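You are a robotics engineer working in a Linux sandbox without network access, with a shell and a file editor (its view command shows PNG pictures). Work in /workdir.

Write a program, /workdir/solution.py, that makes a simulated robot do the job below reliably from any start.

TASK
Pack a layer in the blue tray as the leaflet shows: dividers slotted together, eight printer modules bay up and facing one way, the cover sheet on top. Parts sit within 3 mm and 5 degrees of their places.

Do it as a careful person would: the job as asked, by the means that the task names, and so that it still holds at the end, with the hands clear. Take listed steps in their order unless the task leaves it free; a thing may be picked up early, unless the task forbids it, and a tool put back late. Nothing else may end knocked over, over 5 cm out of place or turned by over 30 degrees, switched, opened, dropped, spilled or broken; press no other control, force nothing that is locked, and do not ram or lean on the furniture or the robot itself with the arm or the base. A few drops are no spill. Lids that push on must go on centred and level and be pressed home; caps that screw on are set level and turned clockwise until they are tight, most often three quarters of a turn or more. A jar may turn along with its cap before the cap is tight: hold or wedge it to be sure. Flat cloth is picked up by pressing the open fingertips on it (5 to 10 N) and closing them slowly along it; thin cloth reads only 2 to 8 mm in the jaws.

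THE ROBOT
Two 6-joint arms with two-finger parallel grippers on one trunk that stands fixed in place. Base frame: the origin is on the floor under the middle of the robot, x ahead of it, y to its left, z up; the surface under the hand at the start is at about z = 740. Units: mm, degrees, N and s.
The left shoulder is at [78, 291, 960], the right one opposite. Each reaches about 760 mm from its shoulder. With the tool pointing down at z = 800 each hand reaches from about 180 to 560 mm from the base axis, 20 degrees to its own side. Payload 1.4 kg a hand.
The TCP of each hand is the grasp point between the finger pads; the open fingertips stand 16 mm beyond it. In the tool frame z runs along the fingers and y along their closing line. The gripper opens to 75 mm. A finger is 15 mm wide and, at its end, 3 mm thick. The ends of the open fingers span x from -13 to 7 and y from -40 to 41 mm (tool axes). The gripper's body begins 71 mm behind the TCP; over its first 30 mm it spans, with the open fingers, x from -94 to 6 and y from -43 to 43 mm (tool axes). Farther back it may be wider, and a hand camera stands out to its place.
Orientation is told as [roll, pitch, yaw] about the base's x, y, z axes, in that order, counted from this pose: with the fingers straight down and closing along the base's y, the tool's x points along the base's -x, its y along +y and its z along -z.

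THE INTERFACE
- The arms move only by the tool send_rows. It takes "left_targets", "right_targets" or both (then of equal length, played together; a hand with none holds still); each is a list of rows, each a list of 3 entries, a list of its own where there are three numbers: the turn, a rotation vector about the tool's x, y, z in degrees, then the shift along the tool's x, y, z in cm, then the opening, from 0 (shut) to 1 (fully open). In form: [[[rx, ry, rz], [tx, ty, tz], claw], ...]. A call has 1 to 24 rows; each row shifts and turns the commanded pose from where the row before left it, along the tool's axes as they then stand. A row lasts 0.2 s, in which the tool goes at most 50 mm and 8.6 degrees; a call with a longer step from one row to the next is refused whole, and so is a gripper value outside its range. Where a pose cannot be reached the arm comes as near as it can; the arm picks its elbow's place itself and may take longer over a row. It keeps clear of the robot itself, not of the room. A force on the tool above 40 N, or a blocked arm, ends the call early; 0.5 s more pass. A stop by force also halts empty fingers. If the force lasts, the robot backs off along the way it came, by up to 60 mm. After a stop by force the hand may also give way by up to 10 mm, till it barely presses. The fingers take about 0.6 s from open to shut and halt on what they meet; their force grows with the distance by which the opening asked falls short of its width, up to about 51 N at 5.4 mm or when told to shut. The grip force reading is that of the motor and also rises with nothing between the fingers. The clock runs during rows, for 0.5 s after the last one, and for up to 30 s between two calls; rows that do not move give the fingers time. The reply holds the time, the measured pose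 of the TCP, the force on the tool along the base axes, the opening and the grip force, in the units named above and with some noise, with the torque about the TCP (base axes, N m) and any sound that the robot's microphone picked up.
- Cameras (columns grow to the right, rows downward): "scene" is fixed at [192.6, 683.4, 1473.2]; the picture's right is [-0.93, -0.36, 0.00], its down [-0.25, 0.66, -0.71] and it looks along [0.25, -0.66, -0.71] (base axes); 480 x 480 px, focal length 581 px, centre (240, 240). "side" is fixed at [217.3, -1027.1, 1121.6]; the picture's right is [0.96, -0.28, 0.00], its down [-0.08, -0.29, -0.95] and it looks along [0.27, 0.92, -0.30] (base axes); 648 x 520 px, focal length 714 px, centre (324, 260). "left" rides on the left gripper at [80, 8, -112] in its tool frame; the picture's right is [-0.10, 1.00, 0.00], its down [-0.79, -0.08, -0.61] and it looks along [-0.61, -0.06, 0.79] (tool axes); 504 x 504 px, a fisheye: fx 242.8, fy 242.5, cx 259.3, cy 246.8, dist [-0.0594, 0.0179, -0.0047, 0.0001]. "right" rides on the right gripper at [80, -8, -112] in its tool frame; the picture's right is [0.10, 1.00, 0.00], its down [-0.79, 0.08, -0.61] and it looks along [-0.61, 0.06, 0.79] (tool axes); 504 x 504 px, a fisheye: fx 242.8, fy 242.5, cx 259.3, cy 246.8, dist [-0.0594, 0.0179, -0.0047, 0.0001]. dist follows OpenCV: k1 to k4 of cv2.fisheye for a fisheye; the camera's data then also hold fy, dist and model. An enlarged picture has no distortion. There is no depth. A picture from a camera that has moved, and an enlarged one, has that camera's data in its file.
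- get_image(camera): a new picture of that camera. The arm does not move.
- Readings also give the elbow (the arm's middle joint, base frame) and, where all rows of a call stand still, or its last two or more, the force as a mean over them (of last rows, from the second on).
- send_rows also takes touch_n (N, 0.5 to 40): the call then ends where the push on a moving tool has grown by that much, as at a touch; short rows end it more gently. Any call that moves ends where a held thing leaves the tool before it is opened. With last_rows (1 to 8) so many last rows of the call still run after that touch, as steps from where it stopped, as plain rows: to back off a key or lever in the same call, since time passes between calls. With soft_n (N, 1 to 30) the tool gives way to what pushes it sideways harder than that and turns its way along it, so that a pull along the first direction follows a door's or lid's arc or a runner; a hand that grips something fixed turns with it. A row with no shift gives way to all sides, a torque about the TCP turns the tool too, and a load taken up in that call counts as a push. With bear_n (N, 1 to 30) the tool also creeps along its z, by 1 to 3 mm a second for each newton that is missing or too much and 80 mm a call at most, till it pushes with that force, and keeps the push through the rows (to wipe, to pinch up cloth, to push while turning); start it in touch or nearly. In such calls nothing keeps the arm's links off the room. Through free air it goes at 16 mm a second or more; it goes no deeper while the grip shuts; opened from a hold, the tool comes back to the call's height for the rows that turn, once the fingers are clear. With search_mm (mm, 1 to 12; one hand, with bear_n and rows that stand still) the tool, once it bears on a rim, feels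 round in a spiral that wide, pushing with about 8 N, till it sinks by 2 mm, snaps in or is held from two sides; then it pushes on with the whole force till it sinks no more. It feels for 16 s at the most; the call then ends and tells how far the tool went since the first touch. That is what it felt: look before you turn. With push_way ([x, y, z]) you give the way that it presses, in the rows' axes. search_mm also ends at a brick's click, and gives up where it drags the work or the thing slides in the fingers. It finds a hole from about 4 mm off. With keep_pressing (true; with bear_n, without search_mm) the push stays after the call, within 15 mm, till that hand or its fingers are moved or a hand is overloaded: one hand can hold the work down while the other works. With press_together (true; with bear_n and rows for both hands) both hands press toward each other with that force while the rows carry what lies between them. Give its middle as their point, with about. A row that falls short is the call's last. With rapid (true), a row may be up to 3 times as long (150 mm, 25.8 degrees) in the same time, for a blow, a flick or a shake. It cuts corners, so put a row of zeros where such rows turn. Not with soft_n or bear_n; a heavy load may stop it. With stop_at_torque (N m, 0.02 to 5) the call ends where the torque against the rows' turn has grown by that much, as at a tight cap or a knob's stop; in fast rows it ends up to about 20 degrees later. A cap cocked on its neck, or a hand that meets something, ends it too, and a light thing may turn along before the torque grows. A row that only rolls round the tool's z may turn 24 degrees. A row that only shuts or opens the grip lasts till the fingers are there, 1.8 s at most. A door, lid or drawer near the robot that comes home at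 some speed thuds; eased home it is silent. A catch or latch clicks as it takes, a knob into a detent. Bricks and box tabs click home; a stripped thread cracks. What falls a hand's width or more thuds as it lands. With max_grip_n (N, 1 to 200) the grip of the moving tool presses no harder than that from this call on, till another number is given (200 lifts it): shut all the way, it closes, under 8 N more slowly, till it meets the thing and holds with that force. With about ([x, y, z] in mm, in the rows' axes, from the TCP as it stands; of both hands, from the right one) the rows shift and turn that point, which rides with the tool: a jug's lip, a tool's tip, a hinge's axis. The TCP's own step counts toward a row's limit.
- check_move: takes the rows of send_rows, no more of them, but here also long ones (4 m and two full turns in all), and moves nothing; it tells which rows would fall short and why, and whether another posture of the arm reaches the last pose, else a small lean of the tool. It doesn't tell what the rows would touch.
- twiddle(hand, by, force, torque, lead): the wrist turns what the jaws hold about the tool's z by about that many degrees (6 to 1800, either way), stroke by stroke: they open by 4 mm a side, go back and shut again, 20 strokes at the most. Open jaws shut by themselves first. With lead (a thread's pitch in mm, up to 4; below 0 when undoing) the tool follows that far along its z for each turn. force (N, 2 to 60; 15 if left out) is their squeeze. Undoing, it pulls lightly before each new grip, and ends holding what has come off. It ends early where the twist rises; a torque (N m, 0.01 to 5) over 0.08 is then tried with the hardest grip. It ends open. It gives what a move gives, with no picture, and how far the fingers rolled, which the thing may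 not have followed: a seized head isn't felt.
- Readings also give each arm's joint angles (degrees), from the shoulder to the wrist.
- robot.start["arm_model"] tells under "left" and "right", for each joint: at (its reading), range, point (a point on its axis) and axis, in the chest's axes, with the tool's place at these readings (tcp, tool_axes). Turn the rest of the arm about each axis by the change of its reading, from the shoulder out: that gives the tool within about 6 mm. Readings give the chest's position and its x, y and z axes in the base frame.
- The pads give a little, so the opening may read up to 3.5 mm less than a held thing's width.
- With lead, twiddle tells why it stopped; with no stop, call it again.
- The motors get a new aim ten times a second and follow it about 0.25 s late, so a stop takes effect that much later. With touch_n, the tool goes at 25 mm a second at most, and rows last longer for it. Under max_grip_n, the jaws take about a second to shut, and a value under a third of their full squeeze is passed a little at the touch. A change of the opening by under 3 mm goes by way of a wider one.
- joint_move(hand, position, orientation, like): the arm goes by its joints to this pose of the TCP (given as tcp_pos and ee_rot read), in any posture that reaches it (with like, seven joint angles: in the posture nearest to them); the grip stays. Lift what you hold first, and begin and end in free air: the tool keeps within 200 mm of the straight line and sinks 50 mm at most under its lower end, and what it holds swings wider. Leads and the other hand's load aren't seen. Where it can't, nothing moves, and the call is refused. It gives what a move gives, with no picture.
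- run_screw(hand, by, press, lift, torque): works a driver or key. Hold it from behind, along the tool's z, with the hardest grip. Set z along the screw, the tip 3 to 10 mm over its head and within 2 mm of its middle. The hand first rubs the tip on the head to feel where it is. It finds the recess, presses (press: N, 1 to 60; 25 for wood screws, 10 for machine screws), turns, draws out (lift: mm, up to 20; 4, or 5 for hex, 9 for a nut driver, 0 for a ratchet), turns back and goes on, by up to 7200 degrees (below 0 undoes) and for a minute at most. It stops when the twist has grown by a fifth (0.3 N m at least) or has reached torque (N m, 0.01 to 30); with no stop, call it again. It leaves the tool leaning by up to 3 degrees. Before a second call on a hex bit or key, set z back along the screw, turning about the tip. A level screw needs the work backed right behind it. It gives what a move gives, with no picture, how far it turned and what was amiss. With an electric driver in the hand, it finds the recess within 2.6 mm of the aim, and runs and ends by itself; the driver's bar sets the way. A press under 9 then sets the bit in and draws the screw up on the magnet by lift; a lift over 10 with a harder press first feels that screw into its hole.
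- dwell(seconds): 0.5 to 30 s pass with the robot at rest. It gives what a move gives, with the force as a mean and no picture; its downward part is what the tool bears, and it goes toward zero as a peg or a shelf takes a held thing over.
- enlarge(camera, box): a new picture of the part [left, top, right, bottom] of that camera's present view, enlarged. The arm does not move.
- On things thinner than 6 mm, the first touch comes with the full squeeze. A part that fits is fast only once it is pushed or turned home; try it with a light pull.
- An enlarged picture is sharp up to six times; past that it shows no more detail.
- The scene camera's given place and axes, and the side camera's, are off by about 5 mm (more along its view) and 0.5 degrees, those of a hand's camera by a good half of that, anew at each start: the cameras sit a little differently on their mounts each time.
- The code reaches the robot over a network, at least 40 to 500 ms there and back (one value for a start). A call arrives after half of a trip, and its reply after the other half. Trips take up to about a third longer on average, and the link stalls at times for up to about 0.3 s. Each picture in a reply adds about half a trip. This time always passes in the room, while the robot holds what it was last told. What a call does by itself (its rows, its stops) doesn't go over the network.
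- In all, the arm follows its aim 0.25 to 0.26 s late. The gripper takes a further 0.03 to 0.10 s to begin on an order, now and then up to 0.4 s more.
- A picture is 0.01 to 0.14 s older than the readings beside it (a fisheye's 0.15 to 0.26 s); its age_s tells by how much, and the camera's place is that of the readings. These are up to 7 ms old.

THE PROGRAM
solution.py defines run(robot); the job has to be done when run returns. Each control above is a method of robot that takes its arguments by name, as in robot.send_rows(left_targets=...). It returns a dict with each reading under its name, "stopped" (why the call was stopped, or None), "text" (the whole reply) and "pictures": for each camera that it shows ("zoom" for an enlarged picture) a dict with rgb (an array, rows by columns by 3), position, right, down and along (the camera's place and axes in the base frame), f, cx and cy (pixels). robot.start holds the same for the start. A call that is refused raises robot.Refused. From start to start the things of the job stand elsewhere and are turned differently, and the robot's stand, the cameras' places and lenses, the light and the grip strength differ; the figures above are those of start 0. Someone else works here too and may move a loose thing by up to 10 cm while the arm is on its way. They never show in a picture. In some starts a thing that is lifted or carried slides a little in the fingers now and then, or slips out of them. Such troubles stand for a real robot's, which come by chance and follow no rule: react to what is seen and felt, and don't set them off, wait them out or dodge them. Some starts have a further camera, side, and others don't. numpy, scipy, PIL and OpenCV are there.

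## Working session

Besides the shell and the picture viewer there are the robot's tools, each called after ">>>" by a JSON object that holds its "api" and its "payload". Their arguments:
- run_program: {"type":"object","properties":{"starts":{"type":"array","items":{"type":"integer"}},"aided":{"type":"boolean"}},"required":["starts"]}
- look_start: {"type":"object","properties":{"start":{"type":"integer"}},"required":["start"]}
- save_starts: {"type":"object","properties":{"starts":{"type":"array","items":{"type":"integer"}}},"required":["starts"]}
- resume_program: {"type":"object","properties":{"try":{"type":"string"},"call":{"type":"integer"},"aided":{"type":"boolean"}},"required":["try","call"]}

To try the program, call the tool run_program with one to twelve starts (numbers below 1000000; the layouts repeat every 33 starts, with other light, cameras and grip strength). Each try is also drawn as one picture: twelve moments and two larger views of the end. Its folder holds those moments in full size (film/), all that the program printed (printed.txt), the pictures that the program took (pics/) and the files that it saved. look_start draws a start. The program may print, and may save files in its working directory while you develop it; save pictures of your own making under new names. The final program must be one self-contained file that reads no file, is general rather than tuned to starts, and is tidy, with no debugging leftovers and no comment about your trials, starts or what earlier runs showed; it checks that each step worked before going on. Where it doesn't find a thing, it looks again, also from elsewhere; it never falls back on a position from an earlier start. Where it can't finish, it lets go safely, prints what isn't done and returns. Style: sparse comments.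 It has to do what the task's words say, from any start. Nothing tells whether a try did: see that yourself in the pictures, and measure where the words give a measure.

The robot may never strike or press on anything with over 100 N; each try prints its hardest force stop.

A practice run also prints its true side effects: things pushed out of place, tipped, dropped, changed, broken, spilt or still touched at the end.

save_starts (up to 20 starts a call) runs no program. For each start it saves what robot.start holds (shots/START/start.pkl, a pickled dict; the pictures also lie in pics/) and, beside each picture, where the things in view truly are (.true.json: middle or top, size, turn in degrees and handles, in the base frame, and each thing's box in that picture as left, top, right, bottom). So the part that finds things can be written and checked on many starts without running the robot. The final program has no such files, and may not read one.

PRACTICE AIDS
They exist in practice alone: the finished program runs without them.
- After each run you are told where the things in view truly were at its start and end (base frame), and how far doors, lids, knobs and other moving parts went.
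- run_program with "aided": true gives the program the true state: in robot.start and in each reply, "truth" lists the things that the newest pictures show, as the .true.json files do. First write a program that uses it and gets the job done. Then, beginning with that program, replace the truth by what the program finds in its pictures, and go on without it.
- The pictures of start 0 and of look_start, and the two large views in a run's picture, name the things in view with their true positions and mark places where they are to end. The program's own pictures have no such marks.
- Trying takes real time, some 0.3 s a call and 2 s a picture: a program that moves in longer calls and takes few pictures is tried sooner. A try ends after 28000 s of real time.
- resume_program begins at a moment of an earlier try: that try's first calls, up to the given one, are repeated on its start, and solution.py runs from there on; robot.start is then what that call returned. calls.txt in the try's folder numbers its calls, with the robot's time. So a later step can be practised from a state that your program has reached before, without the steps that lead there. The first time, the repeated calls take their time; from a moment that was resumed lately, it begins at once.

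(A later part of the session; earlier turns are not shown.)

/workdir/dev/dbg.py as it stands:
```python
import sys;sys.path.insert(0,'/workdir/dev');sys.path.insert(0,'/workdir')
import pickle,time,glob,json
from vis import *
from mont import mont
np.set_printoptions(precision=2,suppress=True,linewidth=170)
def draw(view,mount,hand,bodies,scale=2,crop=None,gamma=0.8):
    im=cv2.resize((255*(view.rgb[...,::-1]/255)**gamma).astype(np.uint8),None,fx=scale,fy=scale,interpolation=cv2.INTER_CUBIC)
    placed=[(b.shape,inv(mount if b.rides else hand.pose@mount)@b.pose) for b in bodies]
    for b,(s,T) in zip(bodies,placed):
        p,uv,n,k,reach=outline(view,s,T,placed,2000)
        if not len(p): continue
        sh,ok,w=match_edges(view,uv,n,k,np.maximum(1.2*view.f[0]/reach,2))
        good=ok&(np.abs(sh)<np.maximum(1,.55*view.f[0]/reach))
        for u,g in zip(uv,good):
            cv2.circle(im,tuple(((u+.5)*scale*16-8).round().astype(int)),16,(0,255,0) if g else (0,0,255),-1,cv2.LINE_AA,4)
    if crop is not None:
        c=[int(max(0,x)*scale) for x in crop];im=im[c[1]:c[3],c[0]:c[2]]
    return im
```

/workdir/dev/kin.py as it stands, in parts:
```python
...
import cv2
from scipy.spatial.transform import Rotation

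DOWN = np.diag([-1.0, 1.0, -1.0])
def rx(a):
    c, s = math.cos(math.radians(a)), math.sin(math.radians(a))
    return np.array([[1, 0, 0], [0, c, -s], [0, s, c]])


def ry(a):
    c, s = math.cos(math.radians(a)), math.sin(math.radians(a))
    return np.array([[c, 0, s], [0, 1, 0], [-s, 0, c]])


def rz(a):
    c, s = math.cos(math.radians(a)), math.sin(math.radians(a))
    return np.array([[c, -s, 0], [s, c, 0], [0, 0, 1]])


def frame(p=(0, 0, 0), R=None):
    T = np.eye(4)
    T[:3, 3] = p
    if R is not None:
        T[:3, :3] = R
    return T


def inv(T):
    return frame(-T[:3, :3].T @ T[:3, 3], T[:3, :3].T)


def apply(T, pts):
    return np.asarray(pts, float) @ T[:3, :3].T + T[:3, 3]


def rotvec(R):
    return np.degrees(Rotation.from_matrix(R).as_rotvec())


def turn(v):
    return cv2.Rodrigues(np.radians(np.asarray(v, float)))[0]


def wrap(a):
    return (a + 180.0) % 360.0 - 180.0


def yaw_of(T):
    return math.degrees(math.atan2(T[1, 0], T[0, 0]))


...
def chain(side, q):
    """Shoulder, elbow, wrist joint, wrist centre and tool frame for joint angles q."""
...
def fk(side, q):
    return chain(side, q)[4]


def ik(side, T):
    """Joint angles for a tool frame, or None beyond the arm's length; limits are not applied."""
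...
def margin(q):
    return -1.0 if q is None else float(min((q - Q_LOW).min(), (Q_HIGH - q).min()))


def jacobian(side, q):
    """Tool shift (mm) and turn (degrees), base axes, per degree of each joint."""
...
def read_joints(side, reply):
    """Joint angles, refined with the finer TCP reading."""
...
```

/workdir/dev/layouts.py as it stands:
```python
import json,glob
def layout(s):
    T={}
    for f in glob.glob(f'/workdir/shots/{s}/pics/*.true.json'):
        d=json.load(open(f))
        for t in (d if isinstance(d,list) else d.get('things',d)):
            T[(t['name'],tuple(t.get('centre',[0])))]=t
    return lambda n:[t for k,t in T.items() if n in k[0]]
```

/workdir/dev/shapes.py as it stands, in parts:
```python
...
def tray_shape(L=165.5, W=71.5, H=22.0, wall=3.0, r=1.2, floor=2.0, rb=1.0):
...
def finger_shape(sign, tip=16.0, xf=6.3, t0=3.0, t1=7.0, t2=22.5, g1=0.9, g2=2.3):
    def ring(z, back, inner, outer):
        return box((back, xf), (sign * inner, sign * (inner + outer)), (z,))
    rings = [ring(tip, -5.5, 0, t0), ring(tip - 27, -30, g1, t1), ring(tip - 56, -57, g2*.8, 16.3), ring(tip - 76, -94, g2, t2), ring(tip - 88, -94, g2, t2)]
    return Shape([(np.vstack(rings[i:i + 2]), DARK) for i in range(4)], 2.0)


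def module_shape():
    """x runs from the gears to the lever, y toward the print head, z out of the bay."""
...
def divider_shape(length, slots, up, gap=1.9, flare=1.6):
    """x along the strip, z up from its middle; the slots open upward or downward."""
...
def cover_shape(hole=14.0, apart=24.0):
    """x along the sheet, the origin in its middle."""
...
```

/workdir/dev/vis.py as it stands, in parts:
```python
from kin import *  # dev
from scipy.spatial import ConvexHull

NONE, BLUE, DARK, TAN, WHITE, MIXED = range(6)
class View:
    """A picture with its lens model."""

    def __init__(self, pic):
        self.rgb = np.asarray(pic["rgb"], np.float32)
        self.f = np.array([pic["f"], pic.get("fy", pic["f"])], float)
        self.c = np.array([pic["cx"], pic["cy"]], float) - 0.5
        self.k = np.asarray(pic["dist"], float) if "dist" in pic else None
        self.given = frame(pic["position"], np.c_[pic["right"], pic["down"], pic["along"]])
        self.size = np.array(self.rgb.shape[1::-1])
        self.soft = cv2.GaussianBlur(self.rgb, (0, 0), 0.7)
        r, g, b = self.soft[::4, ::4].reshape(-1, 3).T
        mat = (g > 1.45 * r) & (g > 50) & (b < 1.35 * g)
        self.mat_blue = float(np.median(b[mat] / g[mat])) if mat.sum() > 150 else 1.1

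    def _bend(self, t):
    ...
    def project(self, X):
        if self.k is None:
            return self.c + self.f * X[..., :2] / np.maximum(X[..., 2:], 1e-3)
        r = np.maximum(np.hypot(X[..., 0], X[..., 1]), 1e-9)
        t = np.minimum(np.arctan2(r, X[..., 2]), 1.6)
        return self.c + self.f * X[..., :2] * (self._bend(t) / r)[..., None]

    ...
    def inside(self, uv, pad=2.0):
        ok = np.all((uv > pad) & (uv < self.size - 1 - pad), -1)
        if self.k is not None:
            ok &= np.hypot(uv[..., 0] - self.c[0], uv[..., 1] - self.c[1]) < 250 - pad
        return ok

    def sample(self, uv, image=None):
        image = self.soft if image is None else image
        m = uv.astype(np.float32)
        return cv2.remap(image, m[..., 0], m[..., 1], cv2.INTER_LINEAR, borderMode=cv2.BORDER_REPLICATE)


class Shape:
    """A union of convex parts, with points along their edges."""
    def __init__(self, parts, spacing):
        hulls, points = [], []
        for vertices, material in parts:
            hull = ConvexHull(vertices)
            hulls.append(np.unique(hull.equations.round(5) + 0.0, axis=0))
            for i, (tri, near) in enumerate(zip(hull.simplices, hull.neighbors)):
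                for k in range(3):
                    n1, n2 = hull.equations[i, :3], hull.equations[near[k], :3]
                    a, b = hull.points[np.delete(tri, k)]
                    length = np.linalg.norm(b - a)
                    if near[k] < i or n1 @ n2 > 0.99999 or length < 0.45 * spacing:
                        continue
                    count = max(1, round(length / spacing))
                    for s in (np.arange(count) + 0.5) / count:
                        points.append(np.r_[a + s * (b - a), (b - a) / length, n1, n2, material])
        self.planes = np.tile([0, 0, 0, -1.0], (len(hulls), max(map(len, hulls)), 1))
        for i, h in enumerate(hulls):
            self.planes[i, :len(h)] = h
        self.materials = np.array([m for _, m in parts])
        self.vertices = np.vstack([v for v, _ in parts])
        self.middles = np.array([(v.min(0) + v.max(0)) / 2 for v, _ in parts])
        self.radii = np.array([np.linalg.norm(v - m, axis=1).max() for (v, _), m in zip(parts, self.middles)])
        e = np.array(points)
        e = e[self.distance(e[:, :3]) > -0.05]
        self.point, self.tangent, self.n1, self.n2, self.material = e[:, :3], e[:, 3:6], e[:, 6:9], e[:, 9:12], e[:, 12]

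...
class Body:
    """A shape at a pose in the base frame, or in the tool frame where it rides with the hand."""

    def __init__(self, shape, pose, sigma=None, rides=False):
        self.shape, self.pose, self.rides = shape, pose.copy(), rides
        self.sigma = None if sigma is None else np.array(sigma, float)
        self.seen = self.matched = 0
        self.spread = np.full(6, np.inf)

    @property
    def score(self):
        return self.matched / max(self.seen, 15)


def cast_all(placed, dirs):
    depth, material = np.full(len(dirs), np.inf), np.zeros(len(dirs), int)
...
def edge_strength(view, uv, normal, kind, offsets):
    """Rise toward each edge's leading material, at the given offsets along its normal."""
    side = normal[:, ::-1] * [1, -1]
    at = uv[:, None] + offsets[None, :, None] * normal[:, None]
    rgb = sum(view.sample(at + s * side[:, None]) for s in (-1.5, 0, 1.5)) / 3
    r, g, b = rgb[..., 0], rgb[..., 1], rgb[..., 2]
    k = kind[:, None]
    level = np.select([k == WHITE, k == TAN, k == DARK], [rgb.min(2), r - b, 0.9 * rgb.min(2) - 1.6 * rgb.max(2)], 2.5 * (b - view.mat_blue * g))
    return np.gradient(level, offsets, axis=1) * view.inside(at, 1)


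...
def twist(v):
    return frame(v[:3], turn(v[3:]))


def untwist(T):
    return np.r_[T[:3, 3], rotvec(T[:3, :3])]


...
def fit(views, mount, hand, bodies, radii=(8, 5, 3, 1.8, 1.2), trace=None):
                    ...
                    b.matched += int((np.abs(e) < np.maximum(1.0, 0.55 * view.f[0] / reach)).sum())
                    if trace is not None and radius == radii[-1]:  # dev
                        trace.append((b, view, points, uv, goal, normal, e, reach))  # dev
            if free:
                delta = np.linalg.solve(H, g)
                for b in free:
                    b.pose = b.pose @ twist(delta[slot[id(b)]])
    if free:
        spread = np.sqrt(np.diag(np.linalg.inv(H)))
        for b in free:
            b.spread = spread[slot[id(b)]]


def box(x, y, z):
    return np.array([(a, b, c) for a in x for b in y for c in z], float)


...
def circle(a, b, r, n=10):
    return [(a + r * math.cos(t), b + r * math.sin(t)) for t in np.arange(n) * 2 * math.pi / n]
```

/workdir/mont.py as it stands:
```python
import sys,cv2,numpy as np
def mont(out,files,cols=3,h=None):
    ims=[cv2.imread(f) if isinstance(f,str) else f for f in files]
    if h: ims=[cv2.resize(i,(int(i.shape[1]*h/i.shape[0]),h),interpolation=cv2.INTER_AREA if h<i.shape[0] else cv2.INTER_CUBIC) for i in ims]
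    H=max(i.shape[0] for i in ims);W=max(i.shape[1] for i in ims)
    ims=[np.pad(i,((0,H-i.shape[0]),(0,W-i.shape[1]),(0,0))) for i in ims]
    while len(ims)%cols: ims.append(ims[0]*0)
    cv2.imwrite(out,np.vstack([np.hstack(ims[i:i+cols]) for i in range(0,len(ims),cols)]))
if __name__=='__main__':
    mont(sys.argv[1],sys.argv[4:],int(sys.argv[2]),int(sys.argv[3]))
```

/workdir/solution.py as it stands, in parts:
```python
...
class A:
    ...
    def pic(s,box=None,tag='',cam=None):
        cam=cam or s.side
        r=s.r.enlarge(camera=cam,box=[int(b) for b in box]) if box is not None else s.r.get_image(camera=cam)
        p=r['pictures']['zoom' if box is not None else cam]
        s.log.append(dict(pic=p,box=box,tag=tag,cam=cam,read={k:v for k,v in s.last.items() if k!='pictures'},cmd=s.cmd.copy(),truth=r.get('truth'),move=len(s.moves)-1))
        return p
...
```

```bash
cd /workdir; cat > dev/arm.py <<'EOF'
from shapes import *  # dev

MOUNTS = {"right": frame([80.1, -7.85, -111.0], turn([-30.58, -27.72, 81.08])),
          "left": frame([80.07, 7.82, -110.46], turn([-28.46, -31.36, 91.75]))}
OPENING = 75.0
FRICTION = np.array([0.33, 0.88, 0.5, 0.6, 0.62, 0.55])
# Arm model: joint offsets, sag per N m, backlash, and a twist of the tool.
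MODEL_MEAN = np.r_[np.zeros(6), 0, 0.05, 0.05, 0.35, 0, 0, 0.12, 0, 0, 0.04, 0.12, 0.05, np.zeros(6)]
MODEL_SIGMA = np.r_[1, 1.5, 1.5, 1.5, 1.5, 1.5, 1e-3, 0.04, 0.04, 0.3, 0.4, 1e-3, 0.04, 1e-3, 1e-3, 0.04, 0.05, 0.03,
                    0.7, 0.7, 0.7, 0.3, 0.3, 0.3]


class Trouble(Exception):
    """A step did not work."""


def gravity_torque(side, q):
    shoulder, elbow, joint4, wrist, T = chain(side, q)
    masses = np.array([1.47, 0.98, 0.47, 0.4, 0.65])
    centres = np.array([(shoulder + elbow) / 2, (elbow + joint4) / 2, wrist, wrist, apply(T, [-38, 0, -90])])
    axes = jacobian(side, q)[3:].T
    torque = np.zeros(6)
    for j, point in enumerate((shoulder, elbow, joint4, wrist)):
        lever = masses[j:] @ (centres[j:] - point)
        torque[j + 1] = 9.81e-3 * (lever[0] * axes[j + 1, 1] - lever[1] * axes[j + 1, 0])
    return torque


def adjoint(T):
    """Turns a twist (mm, degrees) in the frame T into one in T's parent."""
    R = T[:3, :3]
    return np.block([[R, np.radians(np.cross(T[:3, 3], R.T)).T], [np.zeros((3, 3)), R]])


def between(A, B, s):
    return frame(A[:3, 3] + s * (B[:3, 3] - A[:3, 3]), A[:3, :3] @ turn(s * rotvec(A[:3, :3].T @ B[:3, :3])))


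class Arm:
    """One arm, driven in joint space with its friction and its calibration allowed for."""

    def __init__(self, robot, side):
        self.robot, self.side = robot, side
        self.model, self.mount, self.drift = MODEL_MEAN.copy(), MOUNTS[side].copy(), np.eye(4)
        self.play, self.bias = np.zeros(6), np.zeros(6)
        self.q = read_joints(side, robot.start)
        self.aim, self.claw, self.synced = self.q.copy(), 1.0, False
        self.held = None
        self.take(robot.start)

    def take(self, reply):
        q = read_joints(self.side, reply)
        self.play = np.clip(self.play + (q - self.q) / 0.15, -1, 1)
        self.q, self.width = q, float(reply[self.side + "_width"])
        self.reply = reply  # dev

    def slack(self, q, play):
        """The true joint angles less the read ones are this matrix times the model."""
        torque = gravity_torque(self.side, q)
        flank = np.clip(play - torque / 0.08, -1, 1)
        return np.hstack([np.eye(6), np.diag(torque), -np.diag(flank), np.zeros((6, 6))])

    def tool(self, q, play):
        return fk(self.side, q + self.slack(q, play) @ self.model) @ twist(self.model[18:])

    @property
    def pose(self):
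        return self.drift @ self.tool(self.q, self.play)

    def joints(self, T, play=None):
        """The joint readings at which the tool is at T; None where it is out of reach."""
        true = ik(self.side, inv(self.drift) @ T @ inv(twist(self.model[18:])))
        if true is None:
            return None
        if play is None:
            play = np.clip(self.play + (true - self.q - self.slack(self.q, self.play) @ self.model) / 0.3, -1, 1)
        q = true - self.slack(true, play) @ self.model
        return q if margin(q) > 0 else None

    def sync(self):
        """Makes the commanded pose known, by commanding the present one."""
        T = fk(self.side, self.q)
        angles = Rotation.from_matrix(T[:3, :3] @ DOWN).as_euler("xyz", degrees=True)
        self.aim = self.q.copy()
        self.take(self.robot.joint_move(hand=self.side, position=T[:3, 3].tolist(), orientation=angles.tolist()))
        self.synced = True

    def send(self, aims, claw=None):
        """Plays joint aims as rows; raises Trouble if the arm is stopped."""
        self.claw = self.claw if claw is None else float(np.clip(claw, 0, 1))
        rows, last = [], self.aim
        for q in aims:
            for parts in range(1, 40):
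                frames = [fk(self.side, last + (q - last) * i / parts) for i in range(parts + 1)]
                steps = [untwist(inv(a) @ b) for a, b in zip(frames, frames[1:])]
                if all(np.linalg.norm(s[:3]) < 49 and np.linalg.norm(s[3:]) < 8.5 for s in steps):
                    break
            rows += [[s[3:].tolist(), (s[:3] / 10).tolist(), self.claw] for s in steps]
            last = q
        self.aim = last.copy()
        for i in range(0, len(rows), 24):
            reply = self.robot.send_rows(**{self.side + "_targets": rows[i:i + 24]})
            self.take(reply)
            if reply["stopped"]:
                self.aim, self.synced = self.q + self.bias, False
                raise Trouble(f"the {self.side} arm was stopped: {reply['stopped']}")

    def follow(self, path, rest=True, free=True):
        """Leads each joint along the path by its friction; at rest the aims sit amid the dead bands."""
        aims, last, way = [], self.q, np.zeros(6)
        for q in path:
            step = q - last
            way = np.where(np.abs(step) > 0.04, np.sign(step), way)
            if not aims and np.abs(step).max() < 3:
                aims.append(last + self.bias + 0.8 * FRICTION * way)
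            aims.append(q + self.bias + FRICTION * way)
            last = q
        before = path[-2] if len(path) > 1 else self.q
        self.send(aims + ([aims[-1], last + self.bias] if rest else []))
        self.play = np.clip(np.where(np.abs(last - before) > 0.3, way, self.play), -1, 1)
        note(f"   follow {self.side} n={len(aims)} err", self.q - last, "way", way, "bias", self.bias)  # dev
        if free and rest:
            self.bias += 0.3 * np.clip(last - self.q, -0.6, 0.6) * np.abs(way)

    def line(self, *goals, step=12.0, rest=True, free=True):
        """Moves the tool along straight lines."""
        path, last = [], self.pose
        for T in goals:
            d = untwist(inv(last) @ T)
            n = math.ceil(max(np.linalg.norm(d[:3]) / step, np.linalg.norm(d[3:]) / min(7, step / 2), 1e-6))
            path += [self.joints(between(last, T, (i + 1) / n)) for i in range(n)]
            last = T
        if any(q is None for q in path):
            raise Trouble(f"a place is out of the {self.side} arm's reach")
        self.follow(path, rest, free)

    def swing(self, q, rest=True):
        """Moves evenly in joint space."""
        n = math.ceil(max(np.abs(q - self.q).max() / 7, 1e-6))
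        while n < 60:
            path = [self.q + (q - self.q) * i / n for i in range(n + 1)]
            steps = [untwist(inv(fk(self.side, a)) @ fk(self.side, b)) for a, b in zip(path, path[1:])]
            if all(np.linalg.norm(s[:3]) < 40 and np.linalg.norm(s[3:]) < 7.5 for s in steps):
                break
            n += 1
        self.follow(path[1:], rest)

    def jaws(self, width):
        self.send([self.aim], width / OPENING)

    def picture(self, points=None, pad=6.0):
        """The hand camera's whole view, or its enlarged part that holds the points (base frame)."""
        if points is None:
            self.lens = View(self.robot.get_image(camera=self.side)["pictures"][self.side])
            return self.lens
        uv = self.lens.project(apply(inv(self.pose @ self.mount), points))
        low, high = np.clip(uv.min(0) - pad, 0, 503), np.clip(uv.max(0) + pad, 0, 503)
        half = np.clip((high - low).max() / 2, 42, 170)
        middle = np.clip((low + high) / 2, half, 504 - half)
        frame_box = np.r_[middle - half, middle + half].round().astype(int).tolist()
        return View(self.robot.enlarge(camera=self.side, box=frame_box)["pictures"]["zoom"])

    def fingers(self):
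        return [Body(FINGERS[s], frame([0, s * self.width / 2, 0]), rides=True) for s in (-1, 1)] + [Body(PALM, np.eye(4), rides=True)]


def calibrate(sightings, arms, tray):
    """Fits the arm models and the tray's place to sightings (arm, joints, play, tray in the tool frame, spread)."""
    slots = {arm.side: slice(6 + 24 * i, 30 + 24 * i) for i, arm in enumerate(arms)}
    weight = 1 / np.r_[100, 100, 1e-3, 1e-3, 1e-3, 30, np.tile(MODEL_SIGMA, len(arms))] ** 2
    for step in range(8):
        H = np.diag(weight)
        g = weight * np.concatenate([np.zeros(6)] + [MODEL_MEAN - arm.model for arm in arms])
        misses = []
        for arm, q, play, seen, spread in sightings:
            T, slack = arm.tool(q, play), arm.slack(q, play)
            to_tray = adjoint(inv(seen))
            J = np.zeros((6, len(weight)))
            J[:, :6] = np.eye(6)
            moves = np.kron(np.eye(2), T[:3, :3].T) @ jacobian(arm.side, q + slack @ arm.model) @ slack
            J[:, slots[arm.side]] = -to_tray @ (moves + np.eye(6, 24, 18))
            e = untwist(inv(tray.pose) @ T @ seen)
            W = np.linalg.inv(spread + to_tray @ np.diag([0.4] * 3 + [0.03] * 3) @ to_tray.T)
            misses.append(math.sqrt(e @ W @ e / 6))
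            W /= 1 + (misses[-1] / 2) ** 2 * (step > 1)
            H += J.T @ W @ J
            g += J.T @ W @ e
        delta = np.linalg.solve(H, g)
        tray.pose = tray.pose @ twist(delta[:6])
        for arm in arms:
            arm.model += delta[slots[arm.side]]
    return np.array(misses)
EOF
cat > dev/log.py <<'EOF'
import pickle, os, time as _time
import numpy as np, cv2
np.set_printoptions(precision=2, suppress=True, linewidth=200)
_DEV = dict(n=0, robot=None, calls=0, clock=0, t0=_time.time(), truth=None)
def note(*a):
    with open('log.txt', 'a') as f:
        print('[%d %.0f]' % (_DEV['calls'], _DEV['clock']), *[round(x, 2) if isinstance(x, float) else x for x in a], file=f)
class Spy:
    def __init__(s, r): s._r = r; s.start = r.start; s.Refused = r.Refused; _DEV['truth'] = r.start.get('truth')
    def __getattr__(s, k):
        f = getattr(s._r, k)
        def call(**a):
            _DEV['calls'] += 1
            r = f(**a); _DEV['clock'] = r.get('clock', _DEV['clock'])
            if r.get('truth'): _DEV['truth'] = r['truth']
            if 'sound' in r.get('text', '').lower() or 'thud' in r.get('text', '') : note('SOUND', [l for l in r['text'].splitlines() if 'sound' in l.lower() or 'thud' in l])
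            return r
        return call
def keep(tag, views, **state):
    os.makedirs('looks', exist_ok=True); _DEV['n'] += 1
    pics = [dict(v.pic, rgb=cv2.imencode('.jpg', np.asarray(v.pic['rgb'])[..., ::-1], [1, 98, cv2.IMWRITE_JPEG_SAMPLING_FACTOR, cv2.IMWRITE_JPEG_SAMPLING_FACTOR_444])[1]) for v in views]
    pickle.dump(dict(tag=tag, pics=pics, truth=_DEV['truth'], call=_DEV['calls'], **state), open('looks/%03d_%s.pkl' % (_DEV['n'], tag), 'wb'))
    return _DEV['n']
def truths(name): return [t for t in _DEV['truth'] or [] if name in t['name']]
EOF
cat > build.py <<'EOF'
import sys,re
final='final' in sys.argv
parts=[a for a in sys.argv[1:] if a!='final'] or ['kin','vis','shapes','arm','find','plan','job']
out=[] if final else [open('dev/log.py').read()]
for p in parts:
    L=[]
    for l in open(f'dev/{p}.py').read().split('\n'):
        if l.endswith('# dev') and (final or re.match(r'from \w+ import \*',l)): continue
        L.append(l)
    out.append('\n'.join(L).strip('\n')+'\n')
open('solution.py','w').write('\n\n'.join(out))
EOF
python - <<'EOF'
s=open('dev/vis.py').read()
s=s.replace('''        self.rgb = np.asarray(pic["rgb"], np.float32)
''','''        self.pic = pic  # dev
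        self.rgb = np.asarray(pic["rgb"], np.float32)
''')
s=s.replace("from scipy.spatial import ConvexHull\n","from log import *  # dev\n")
s=s.replace('''        self.spread = np.full(6, np.inf)
''','''        self.cov = np.eye(6) * 1e6
''')
s=s.replace('''        spread = np.sqrt(np.diag(np.linalg.inv(H)))
        for b in free:
            b.spread = spread[slot[id(b)]]
''','''        cov = np.linalg.inv(H)
        for b in free:
            b.cov = cov[slot[id(b)], slot[id(b)]]
''')
s=s.replace('''    @property
    def score(self):''','''    @property
    def spread(self):
        return np.sqrt(np.diag(self.cov))

    @property
    def score(self):''')
open('dev/vis.py','w').write(s)
s=open('dev/kin.py').read()
s=s.replace("from scipy.spatial.transform","from scipy.spatial import ConvexHull\nfrom scipy.spatial.transform")
open('dev/kin.py','w').write(s)
s=open('dev/shapes.py').read()
s+='''

TRAY, MODULE, COVER = tray_shape(), module_shape(), cover_shape()
LONG, SHORT = divider_shape(324, [-82, 0, 82], 1), divider_shape(136, [0], -1)
RACK = Shape([(box((-56, 56), (-60, 60), (0, 5)), DARK)] + [(box((32 * s, 56 * s), (-60, 60), (0, 13)), DARK) for s in (-1, 1)], 8.0)
FINGERS = {s: finger_shape(s) for s in (-1, 1)}
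PALM = Shape([(box((-96, 8), (-50, 50), (-170, -66)), MIXED)], 50.0)
NAMES = {id(v): k for k, v in dict(TRAY=TRAY, MODULE=MODULE, COVER=COVER, LONG=LONG, SHORT=SHORT, RACK=RACK, FM=FINGERS[-1], FP=FINGERS[1], PALM=PALM).items()}  # dev
'''
open('dev/shapes.py','w').write(s)
EOF
python - <<'EOF'
import sys;sys.path.insert(0,'/workdir/dev')
from arm import *
q=np.array([10,20,80,80,5,30.]);print(gravity_torque('right',q))
T=frame([10,20,30],turn([20,30,40]));v=np.array([.1,.2,.3,.1,-.2,.15]);print(untwist(T@twist(v)@inv(T)),adjoint(T)@v)
EOF
```

```text
[ 0.    7.8   4.93 -0.03 -0.02  0.  ]
[ 0.18  0.31  0.2   0.25 -0.09 -0.01] [ 0.18  0.31  0.2   0.25 -0.09 -0.01]
```

```bash
cd /workdir; cat > dev/t.py <<'EOF'
from dbg import *
from arm import *
from layouts import layout
rows=[]
for s in range(33):
    st=pickle.load(open(f'shots/{s}/start.pkl','rb'));g=layout(s)
    for cam in('right','left'):
        v=View(st['pictures'][cam]);C=inv(v.given)
        def col(P):
            X=apply(C,P);uv=v.project(X);ok=v.inside(uv,8)&(uv[:,1]<235)
            return np.median(v.sample(uv[ok][None])[0],0) if ok.sum()>5 else np.full(3,np.nan)
        grid=lambda t,a,b,z=0:apply(frame(np.add(t['centre'],[0,0,z]),rz(t['yaw'])),[(x,y,0) for x in np.linspace(-a,a,9) for y in np.linspace(-b,b,7)])
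        tr=col(grid(g('layer tray')[0],130,45,-9));co=col(grid(g('cover')[0],140,55))
        ms=g('printer module');mo=col(np.vstack([grid(m,12,10,8) for m in ms]))
        px=v.soft[20:235:3,::3].reshape(-1,3);r,gg,b=px.T;mat=np.median(px[(gg>1.3*r)&(gg>50)&(b<1.35*gg)],0)
        rows.append(np.r_[mat,tr,co,mo])
R=np.array(rows)
for i,n in enumerate(('mat','tray','cover','module')):
    c=R[:,3*i:3*i+3];f=np.c_[c[:,1],c[:,0]/c[:,1],c[:,2]/c[:,1],c[:,1]/R[:,1],c[:,0]/c[:,1]/(R[:,0]/R[:,1]),c[:,2]/c[:,1]/(R[:,2]/R[:,1])]
    print(n,'g r/g b/g | rel mat');print(np.nanpercentile(f,[0,5,50,95,100],axis=0))
EOF
python dev/t.py 2>/dev/null
```

```text
mat g r/g b/g | rel mat
[[ 85.5    0.47   1.01   1.     1.     1.  ]
 [ 98.23   0.47   1.04   1.     1.     1.  ]
 [118.87   0.51   1.11   1.     1.     1.  ]
 [157.32   0.55   1.18   1.     1.     1.  ]
 [171.32   0.56   1.23   1.     1.     1.  ]]
tray g r/g b/g | rel mat
[[104.53   0.67   1.29   0.93   1.37   1.17]
 [114.36   0.72   1.31   1.01   1.38   1.18]
 [138.38   0.75   1.34   1.11   1.46   1.21]
 [176.24   0.78   1.43   1.28   1.55   1.24]
 [183.79   0.82   1.45   1.34   1.55   1.25]]
cover g r/g b/g | rel mat
[[ 70.52   0.55   0.66   0.48   1.15   0.63]
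 [135.51   1.07   0.68   1.08   2.18   0.63]
 [158.04   1.22   0.72   1.28   2.38   0.65]
 [196.96   1.27   0.83   1.41   2.5    0.7 ]
 [218.16   1.3    1.06   1.59   2.51   0.94]]
module g r/g b/g | rel mat
[[ 17.2    0.5    0.53   0.18   0.92   0.48]
 [ 37.07   0.65   0.78   0.3    1.33   0.68]
 [ 54.46   0.94   1.1    0.43   1.81   1.  ]
 [100.83   1.05   1.19   0.77   2.15   1.05]
 [135.71   1.2    1.21   1.15   2.31   1.07]]
```

```bash
cd /workdir; cat > dev/find.py <<'EOF'
from arm import *  # dev


def ramp(x, low, high):
    return np.clip((x - low) / (high - low), 0, 1)


def overhead(view, hand, mount, riders, centre, reach, z, cell):
    """Colour classes on a level grid at height z, and the base position of the grid's first cell."""
    steps = np.arange(-reach, reach + 1e-6, cell)
    X = np.stack(np.broadcast_arrays(centre[0] + steps[None], centre[1] + steps[:, None], z), -1)
    uv = view.project(apply(inv(hand @ mount), X))
    hidden = np.zeros(view.rgb.shape[:2], np.uint8)
    for body in riders:
        for part in body.shape.parts:
            spots = np.concatenate([(part[:, None] * s + part[None] * (1 - s)).reshape(-1, 3) for s in (0.25, 0.5)])
            spots = np.clip(view.project(apply(inv(mount) @ body.pose, spots)), -3000, 3000)
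            cv2.fillConvexPoly(hidden, cv2.convexHull(spots.astype(np.int32)), 1)
    valid = view.inside(uv) & (view.sample(uv, cv2.dilate(hidden, np.ones((7, 7), np.uint8))) == 0)
    rgb = view.sample(uv, view.rgb) * ([61, 120, 133] / view.mat) + 1
    r, g, b = cv2.GaussianBlur(rgb, (0, 0), 0.6).transpose(2, 0, 1)
    blue = ramp(b / g, 1.18, 1.26) * ramp(b / r, 1.35, 1.5) * ramp(b, 40, 70)
    tan = ramp(r / b, 1.1, 1.35) * ramp(r, 45, 75) * ramp(b / g, 0.35, 0.5)
    mat = ramp(g / r, 1.25, 1.5) * ramp(g, 30, 55) * (1 - blue)
    dark = (1 - mat) * (1 - blue) * (1 - tan) * ramp(-g, -150, -95)
    size = 2 * round(6 / cell) + 1
    ridge = cv2.morphologyEx(rgb.min(2).astype(np.float32), cv2.MORPH_TOPHAT, np.ones((size, size), np.uint8))
    white = ramp(ridge, 15, 80) * (1 - tan)
    maps = dict(blue=blue, tan=tan, mat=mat, dark=dark, white=white)
    return {k: (m * valid).astype(np.float32) for k, m in maps.items()}, X[0, 0]


def band(x, y, near, far):
    return [(-x, x, y + near, y + far), (-x, x, -y - far, -y - near), (x + near, x + far, -y, y), (-x - far, -x - near, -y, y)]


# How things look from above: height of the origin under the top, grid cell, step and period of yaw,
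# and (colour, weight, rectangles) terms.
PATTERNS = {
    TRAY: (22, 3.0, 3, 180, [("blue", 1, [(-165, 165, -71, 71)]), ("mat", -1, [(-165, 165, -71, 71)]),
                             ("blue", -0.7, band(165, 71, 3, 30)), ("mat", 0.3, band(165, 71, 3, 30))]),
    COVER: (1.5, 3.0, 3, 180, [("tan", 1.2, [(-170, 170, -76, 76)]), ("tan", -0.8, band(170, 76, 3, 22)),
                               ("tan", -0.4, [(-33, -15, -9, 9), (15, 33, -9, 9)])]),
    LONG: (11, 2.0, 1.5, 180, [("tan", 1.2, [(-162, 162, -2.5, 2.5)]), ("tan", -1, band(162, 3, 3, 22))]),
    SHORT: (11, 2.0, 3, 180, [("tan", 1.2, [(-68, 68, -2.5, 2.5)]), ("tan", -0.7, band(68, 3, 3, 22)),
                              ("tan", -0.6, [(-90, -74, -3, 3), (74, 90, -3, 3)])]),
    MODULE: (13, 1.5, 7.5, 360, [("white", 0.8, [(-27, 27, 19, 23.5)]), ("white", -0.5, [(-27, 27, -24, 8)]),
                                 ("dark", 0.6, [(-31, 31, -28, 10)]), ("dark", -0.3, band(35, 29, 2, 12))]),
}


def locate(view, hand, mount, riders, shape, top, centre, reach, count=1, apart=40.0):
    """The likeliest level poses of a shape near a place, as (merit, pose), for a given height of its top."""
    drop, cell, step, period, terms = PATTERNS[shape]
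    half = math.ceil(max(math.hypot(max(-r[0], r[1]), max(-r[2], r[3])) for _, _, rects in terms for r in rects) / cell)
    maps, corner = overhead(view, hand, mount, riders, centre, cell * (half + round(reach / cell)), top, cell)
    gy, gx = np.mgrid[-half:half + 1, -half:half + 1] * cell
    best = angle = None
    for yaw in np.arange(0, period, step):
        c, s = math.cos(math.radians(yaw)), math.sin(math.radians(yaw))
        x, y = c * gx + s * gy, c * gy - s * gx
        kernels = {}
        for colour, weight, rects in terms:
            mask = sum((x >= r[0]) & (x <= r[1]) & (y >= r[2]) & (y <= r[3]) for r in rects)
            kernels[colour] = kernels.get(colour, 0) + weight * mask / mask.sum()
        merit = sum(cv2.matchTemplate(maps[k], v.astype(np.float32), cv2.TM_CCORR) for k, v in kernels.items())
        if best is None:
            best, angle = merit, np.zeros_like(merit)
        angle[merit > best] = yaw
        best = np.maximum(best, merit)
    found = []
    for _ in range(count):
        j, i = np.unravel_index(best.argmax(), best.shape)
        found.append((float(best[j, i]), frame(corner + [(i + half) * cell, (j + half) * cell, -drop], rz(angle[j, i]))))
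        cv2.circle(best, (int(i), int(j)), round(apart / cell), -1.0, -1)
    return found
EOF
python - <<'EOF'
s=open('dev/vis.py').read()
s=s.replace('''        r, g, b = self.soft[::4, ::4].reshape(-1, 3).T
        mat = (g > 1.45 * r) & (g > 50) & (b < 1.35 * g)
        self.mat_blue = float(np.median(b[mat] / g[mat])) if mat.sum() > 150 else 1.1
''','''        pixels = self.soft[::4, ::4].reshape(-1, 3)
        r, g, b = pixels.T
        on_mat = (g > 1.6 * r) & (g > 50) & (b < 1.3 * g)
        self.mat = np.median(pixels[on_mat], 0) if mat is None and on_mat.sum() > 150 else mat
        if self.mat is None:
            self.mat = np.array([61.0, 120.0, 133.0])
''').replace("def __init__(self, pic):","def __init__(self, pic, mat=None):").replace("view.mat_blue * g","view.mat[2] / view.mat[1] * g")
s=s.replace("        self.vertices = np.vstack([v for v, _ in parts])\n","        self.parts = [v for v, _ in parts]\n        self.vertices = np.vstack(self.parts)\n")
open('dev/vis.py','w').write(s)
s=open('dev/arm.py').read()
s=s.replace('''["pictures"]["zoom"])''','''["pictures"]["zoom"], self.lens.mat)''')
open('dev/arm.py','w').write(s)
EOF
cat > dev/t.py <<'EOF'
from dbg import *
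from find import *
from layouts import layout
F=[Body(FINGERS[s],frame([0,s*37.5,0]),rides=True) for s in(-1,1)]+[Body(PALM,np.eye(4),rides=True)]
for s in range(0,33,2):
    st=pickle.load(open(f'shots/{s}/start.pkl','rb'));g=layout(s);out='%2d'%s
    v=View(st['pictures']['right']);M=MOUNTS['right'];H=v.given@inv(M);t0=time.time()
    for shape,name,top,c,reach in((TRAY,'layer tray',762,(500,-180),260),(COVER,'cover',778,(450,-480),260),(LONG,'long div',767,(360,-180),260)):
        (m,T),(m2,_)=locate(v,H,M,F,shape,top,c,reach,2);t=g(name)[0]
        out+=' | %s %.2f %.2f d=%4d %4d %3d'%(name[:5],m,m2,*(T[:2,3]-t['centre'][:2]),(yaw_of(T)-t['yaw']+90)%180-90)
    t1=time.time()
    v=View(st['pictures']['left']);M=MOUNTS['left'];H=v.given@inv(M);ms=g('printer module')
    out+='\n     '
    for m,T in locate(v,H,M,F,MODULE,772,(480,130),350,9):
        t=min(ms,key=lambda t:np.hypot(*(T[:2,3]-t['centre'][:2])));d=np.hypot(*(T[:2,3]-t['centre'][:2]))
        out+=' %.2f:%d/%d'%(m,d,wrap(yaw_of(T)-t['yaw']))
    print(out,'t %.1f %.1f'%(t1-t0,time.time()-t1))
EOF
python dev/t.py
```

```text
 0 | layer 0.89 0.72 d= -13    7   0 | cover 0.98 0.64 d=  -5    9   2 | long  1.09 1.01 d= -11   16   0
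      1.36:7/-3 1.35:9/-4 1.24:6/-7 1.21:3/-5 1.20:17/-3 0.90:11/-4 0.89:24/-1 0.80:53/178 0.73:123/105 t 2.4 1.0
 2 | layer 1.12 0.78 d= -11    7   0 | cover 1.05 0.65 d=   0    9   2 | long  1.06 0.96 d=  -9    5   1
      1.36:12/0 1.31:10/-5 1.28:11/-1 1.26:21/0 1.22:9/-2 1.05:21/-4 0.96:108/67 0.88:117/67 0.82:62/-179 t 2.5 1.4
 4 | layer 0.99 0.89 d= -27  -21  -2 | cover 1.01 0.62 d= -17   -2  -2 | long  1.08 1.00 d= -13  -10  -2
      1.38:6/1 1.37:0/-1 1.26:2/-3 1.25:8/2 1.23:3/-3 0.98:44/179 0.94:4/1 0.72:44/-179 0.68:44/177 t 2.6 1.6
 6 | layer 0.33 0.33 d= -23   19   1 | cover 0.73 0.56 d=   0   11  -2 | long  0.56 0.56 d= -11   26   2
      1.31:37/3 1.24:15/-4 1.23:67/-8 1.23:40/0 1.23:53/-9 1.08:92/-6 0.82:33/175 0.73:27/3 0.72:34/175 t 2.2 1.3
 8 | layer 0.91 0.76 d= -13    9   1 | cover 0.97 0.63 d=   4   13   4 | long  1.10 0.98 d=  -6    0   2
      1.37:21/2 1.36:18/-2 1.31:26/0 1.29:9/-4 1.25:36/-4 1.25:38/-1 1.02:30/-177 0.95:33/-180 0.89:49/175 t 2.3 2.3
10 | layer 0.71 0.70 d=  -4   -5  -4 | cover 0.69 0.53 d=  -9    3  -7 | long  0.87 0.77 d=   9   10  -4
      1.26:40/1 1.10:28/1 0.82:163/151 0.76:113/6 0.73:11/-178 0.68:161/-28 0.63:196/151 0.62:41/-178 0.62:140/151 t 1.7 1.5
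12 | layer 0.94 0.60 d= -24    9  -3 | cover 0.90 0.57 d= -25   23   1 | long  1.05 0.95 d= -15    5  -2
      1.33:26/8 1.28:48/6 1.27:46/3 1.13:52/8 1.08:56/3 0.95:35/-171 0.94:49/-94 0.90:27/-173 0.90:88/-102 t 2.5 1.4
14 | layer 0.98 0.78 d=   7   21   0 | cover 0.96 0.63 d=  -3   26  -2 | long  0.96 0.90 d=   6   13  -2
      1.35:7/-4 1.35:7/-1 1.33:30/-6 1.33:7/0 1.33:30/-6 1.31:10/-2 1.28:4/2 1.28:10/1 0.90:49/-72 t 1.7 1.4
16 | layer 0.90 0.67 d=  -3   14   3 | cover 1.03 0.63 d=  15   19   1 | long  1.09 0.97 d=   4    8   3
      1.30:32/-5 1.28:40/-3 1.26:34/-1 1.26:28/-3 1.25:26/-3 1.24:22/-5 1.19:43/-18 1.13:6/176 0.90:310/-5 t 2.3 1.1
18 | layer 0.89 0.66 d=  -6  -12   0 | cover 0.84 0.63 d=  11  -23  -4 | long  1.12 0.99 d=   0  -16   2
      1.33:9/-2 1.32:14/1 1.31:25/-4 1.29:6/0 1.28:6/-6 0.90:5/1 0.87:31/-10 0.84:9/-11 0.82:58/-153 t 1.5 1.3
20 | layer 0.83 0.65 d= -24   -4   3 | cover 0.95 0.61 d=  13   -4   9 | long  1.06 0.95 d=  -4  -20   3
      1.36:11/-4 1.36:10/-5 1.35:8/-1 1.35:4/-5 1.23:6/1 0.76:41/174 0.76:36/175 0.71:53/175 0.66:48/179 t 2.1 1.3
22 | layer 1.13 0.83 d= -18    5   1 | cover 0.80 0.61 d=  -2    3   3 | long  0.97 0.89 d= -14    2   1
      1.36:4/3 1.35:8/0 1.34:9/5 1.32:12/1 1.28:2/5 1.24:29/5 1.20:25/0 0.94:16/1 0.93:37/-177 t 2.1 2.1
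24 | layer 0.79 0.66 d=  -4    8  -2 | cover 0.94 0.62 d=   8   13   0 | long  1.01 0.96 d=   0   19   0
      1.37:12/0 1.34:13/0 1.31:14/-3 1.29:6/-3 1.28:7/4 1.24:7/-2 1.10:11/-5 0.93:34/176 0.85:8/4 t 2.4 2.0
26 | layer 0.93 0.85 d= -22  -15   0 | cover 1.01 0.59 d=  -5   -4   3 | long  1.05 0.95 d= -12  -18   0
      1.37:6/-1 1.34:13/0 1.33:7/-4 1.25:10/-2 1.21:8/-2 0.99:52/-6 0.82:58/103 0.75:50/178 0.75:53/179 t 2.7 2.1
28 | layer 0.63 0.49 d= -29  -26  -2 | cover 0.94 0.57 d= -20   -7  -3 | long  0.99 0.93 d= -14    5  -1
      1.35:17/-3 1.30:8/-2 1.30:10/-5 1.25:21/-3 1.18:11/-3 0.84:46/179 0.83:20/0 0.73:223/65 0.72:58/177 t 2.3 1.4
30 | layer 0.84 0.78 d= -54   14   0 | cover 0.82 0.50 d= -28   18   4 | long  1.04 0.90 d= -40   11   2
      1.35:3/1 1.30:7/-1 1.29:17/-2 1.28:5/1 1.28:12/1 1.27:6/3 0.87:49/-167 0.74:37/-179 0.72:48/178 t 2.6 2.4
32 | layer 0.78 0.72 d=   6  -12  -9 | cover 1.05 0.66 d=  -7    0  -4 | long  1.12 1.00 d=   8    4  -2
      1.35:14/-5 1.33:6/0 1.32:4/-1 1.30:2/-3 1.28:6/-4 1.15:5/-3 0.90:5/-3 0.78:38/177 0.76:41/-176 t 3.3 2.2
```

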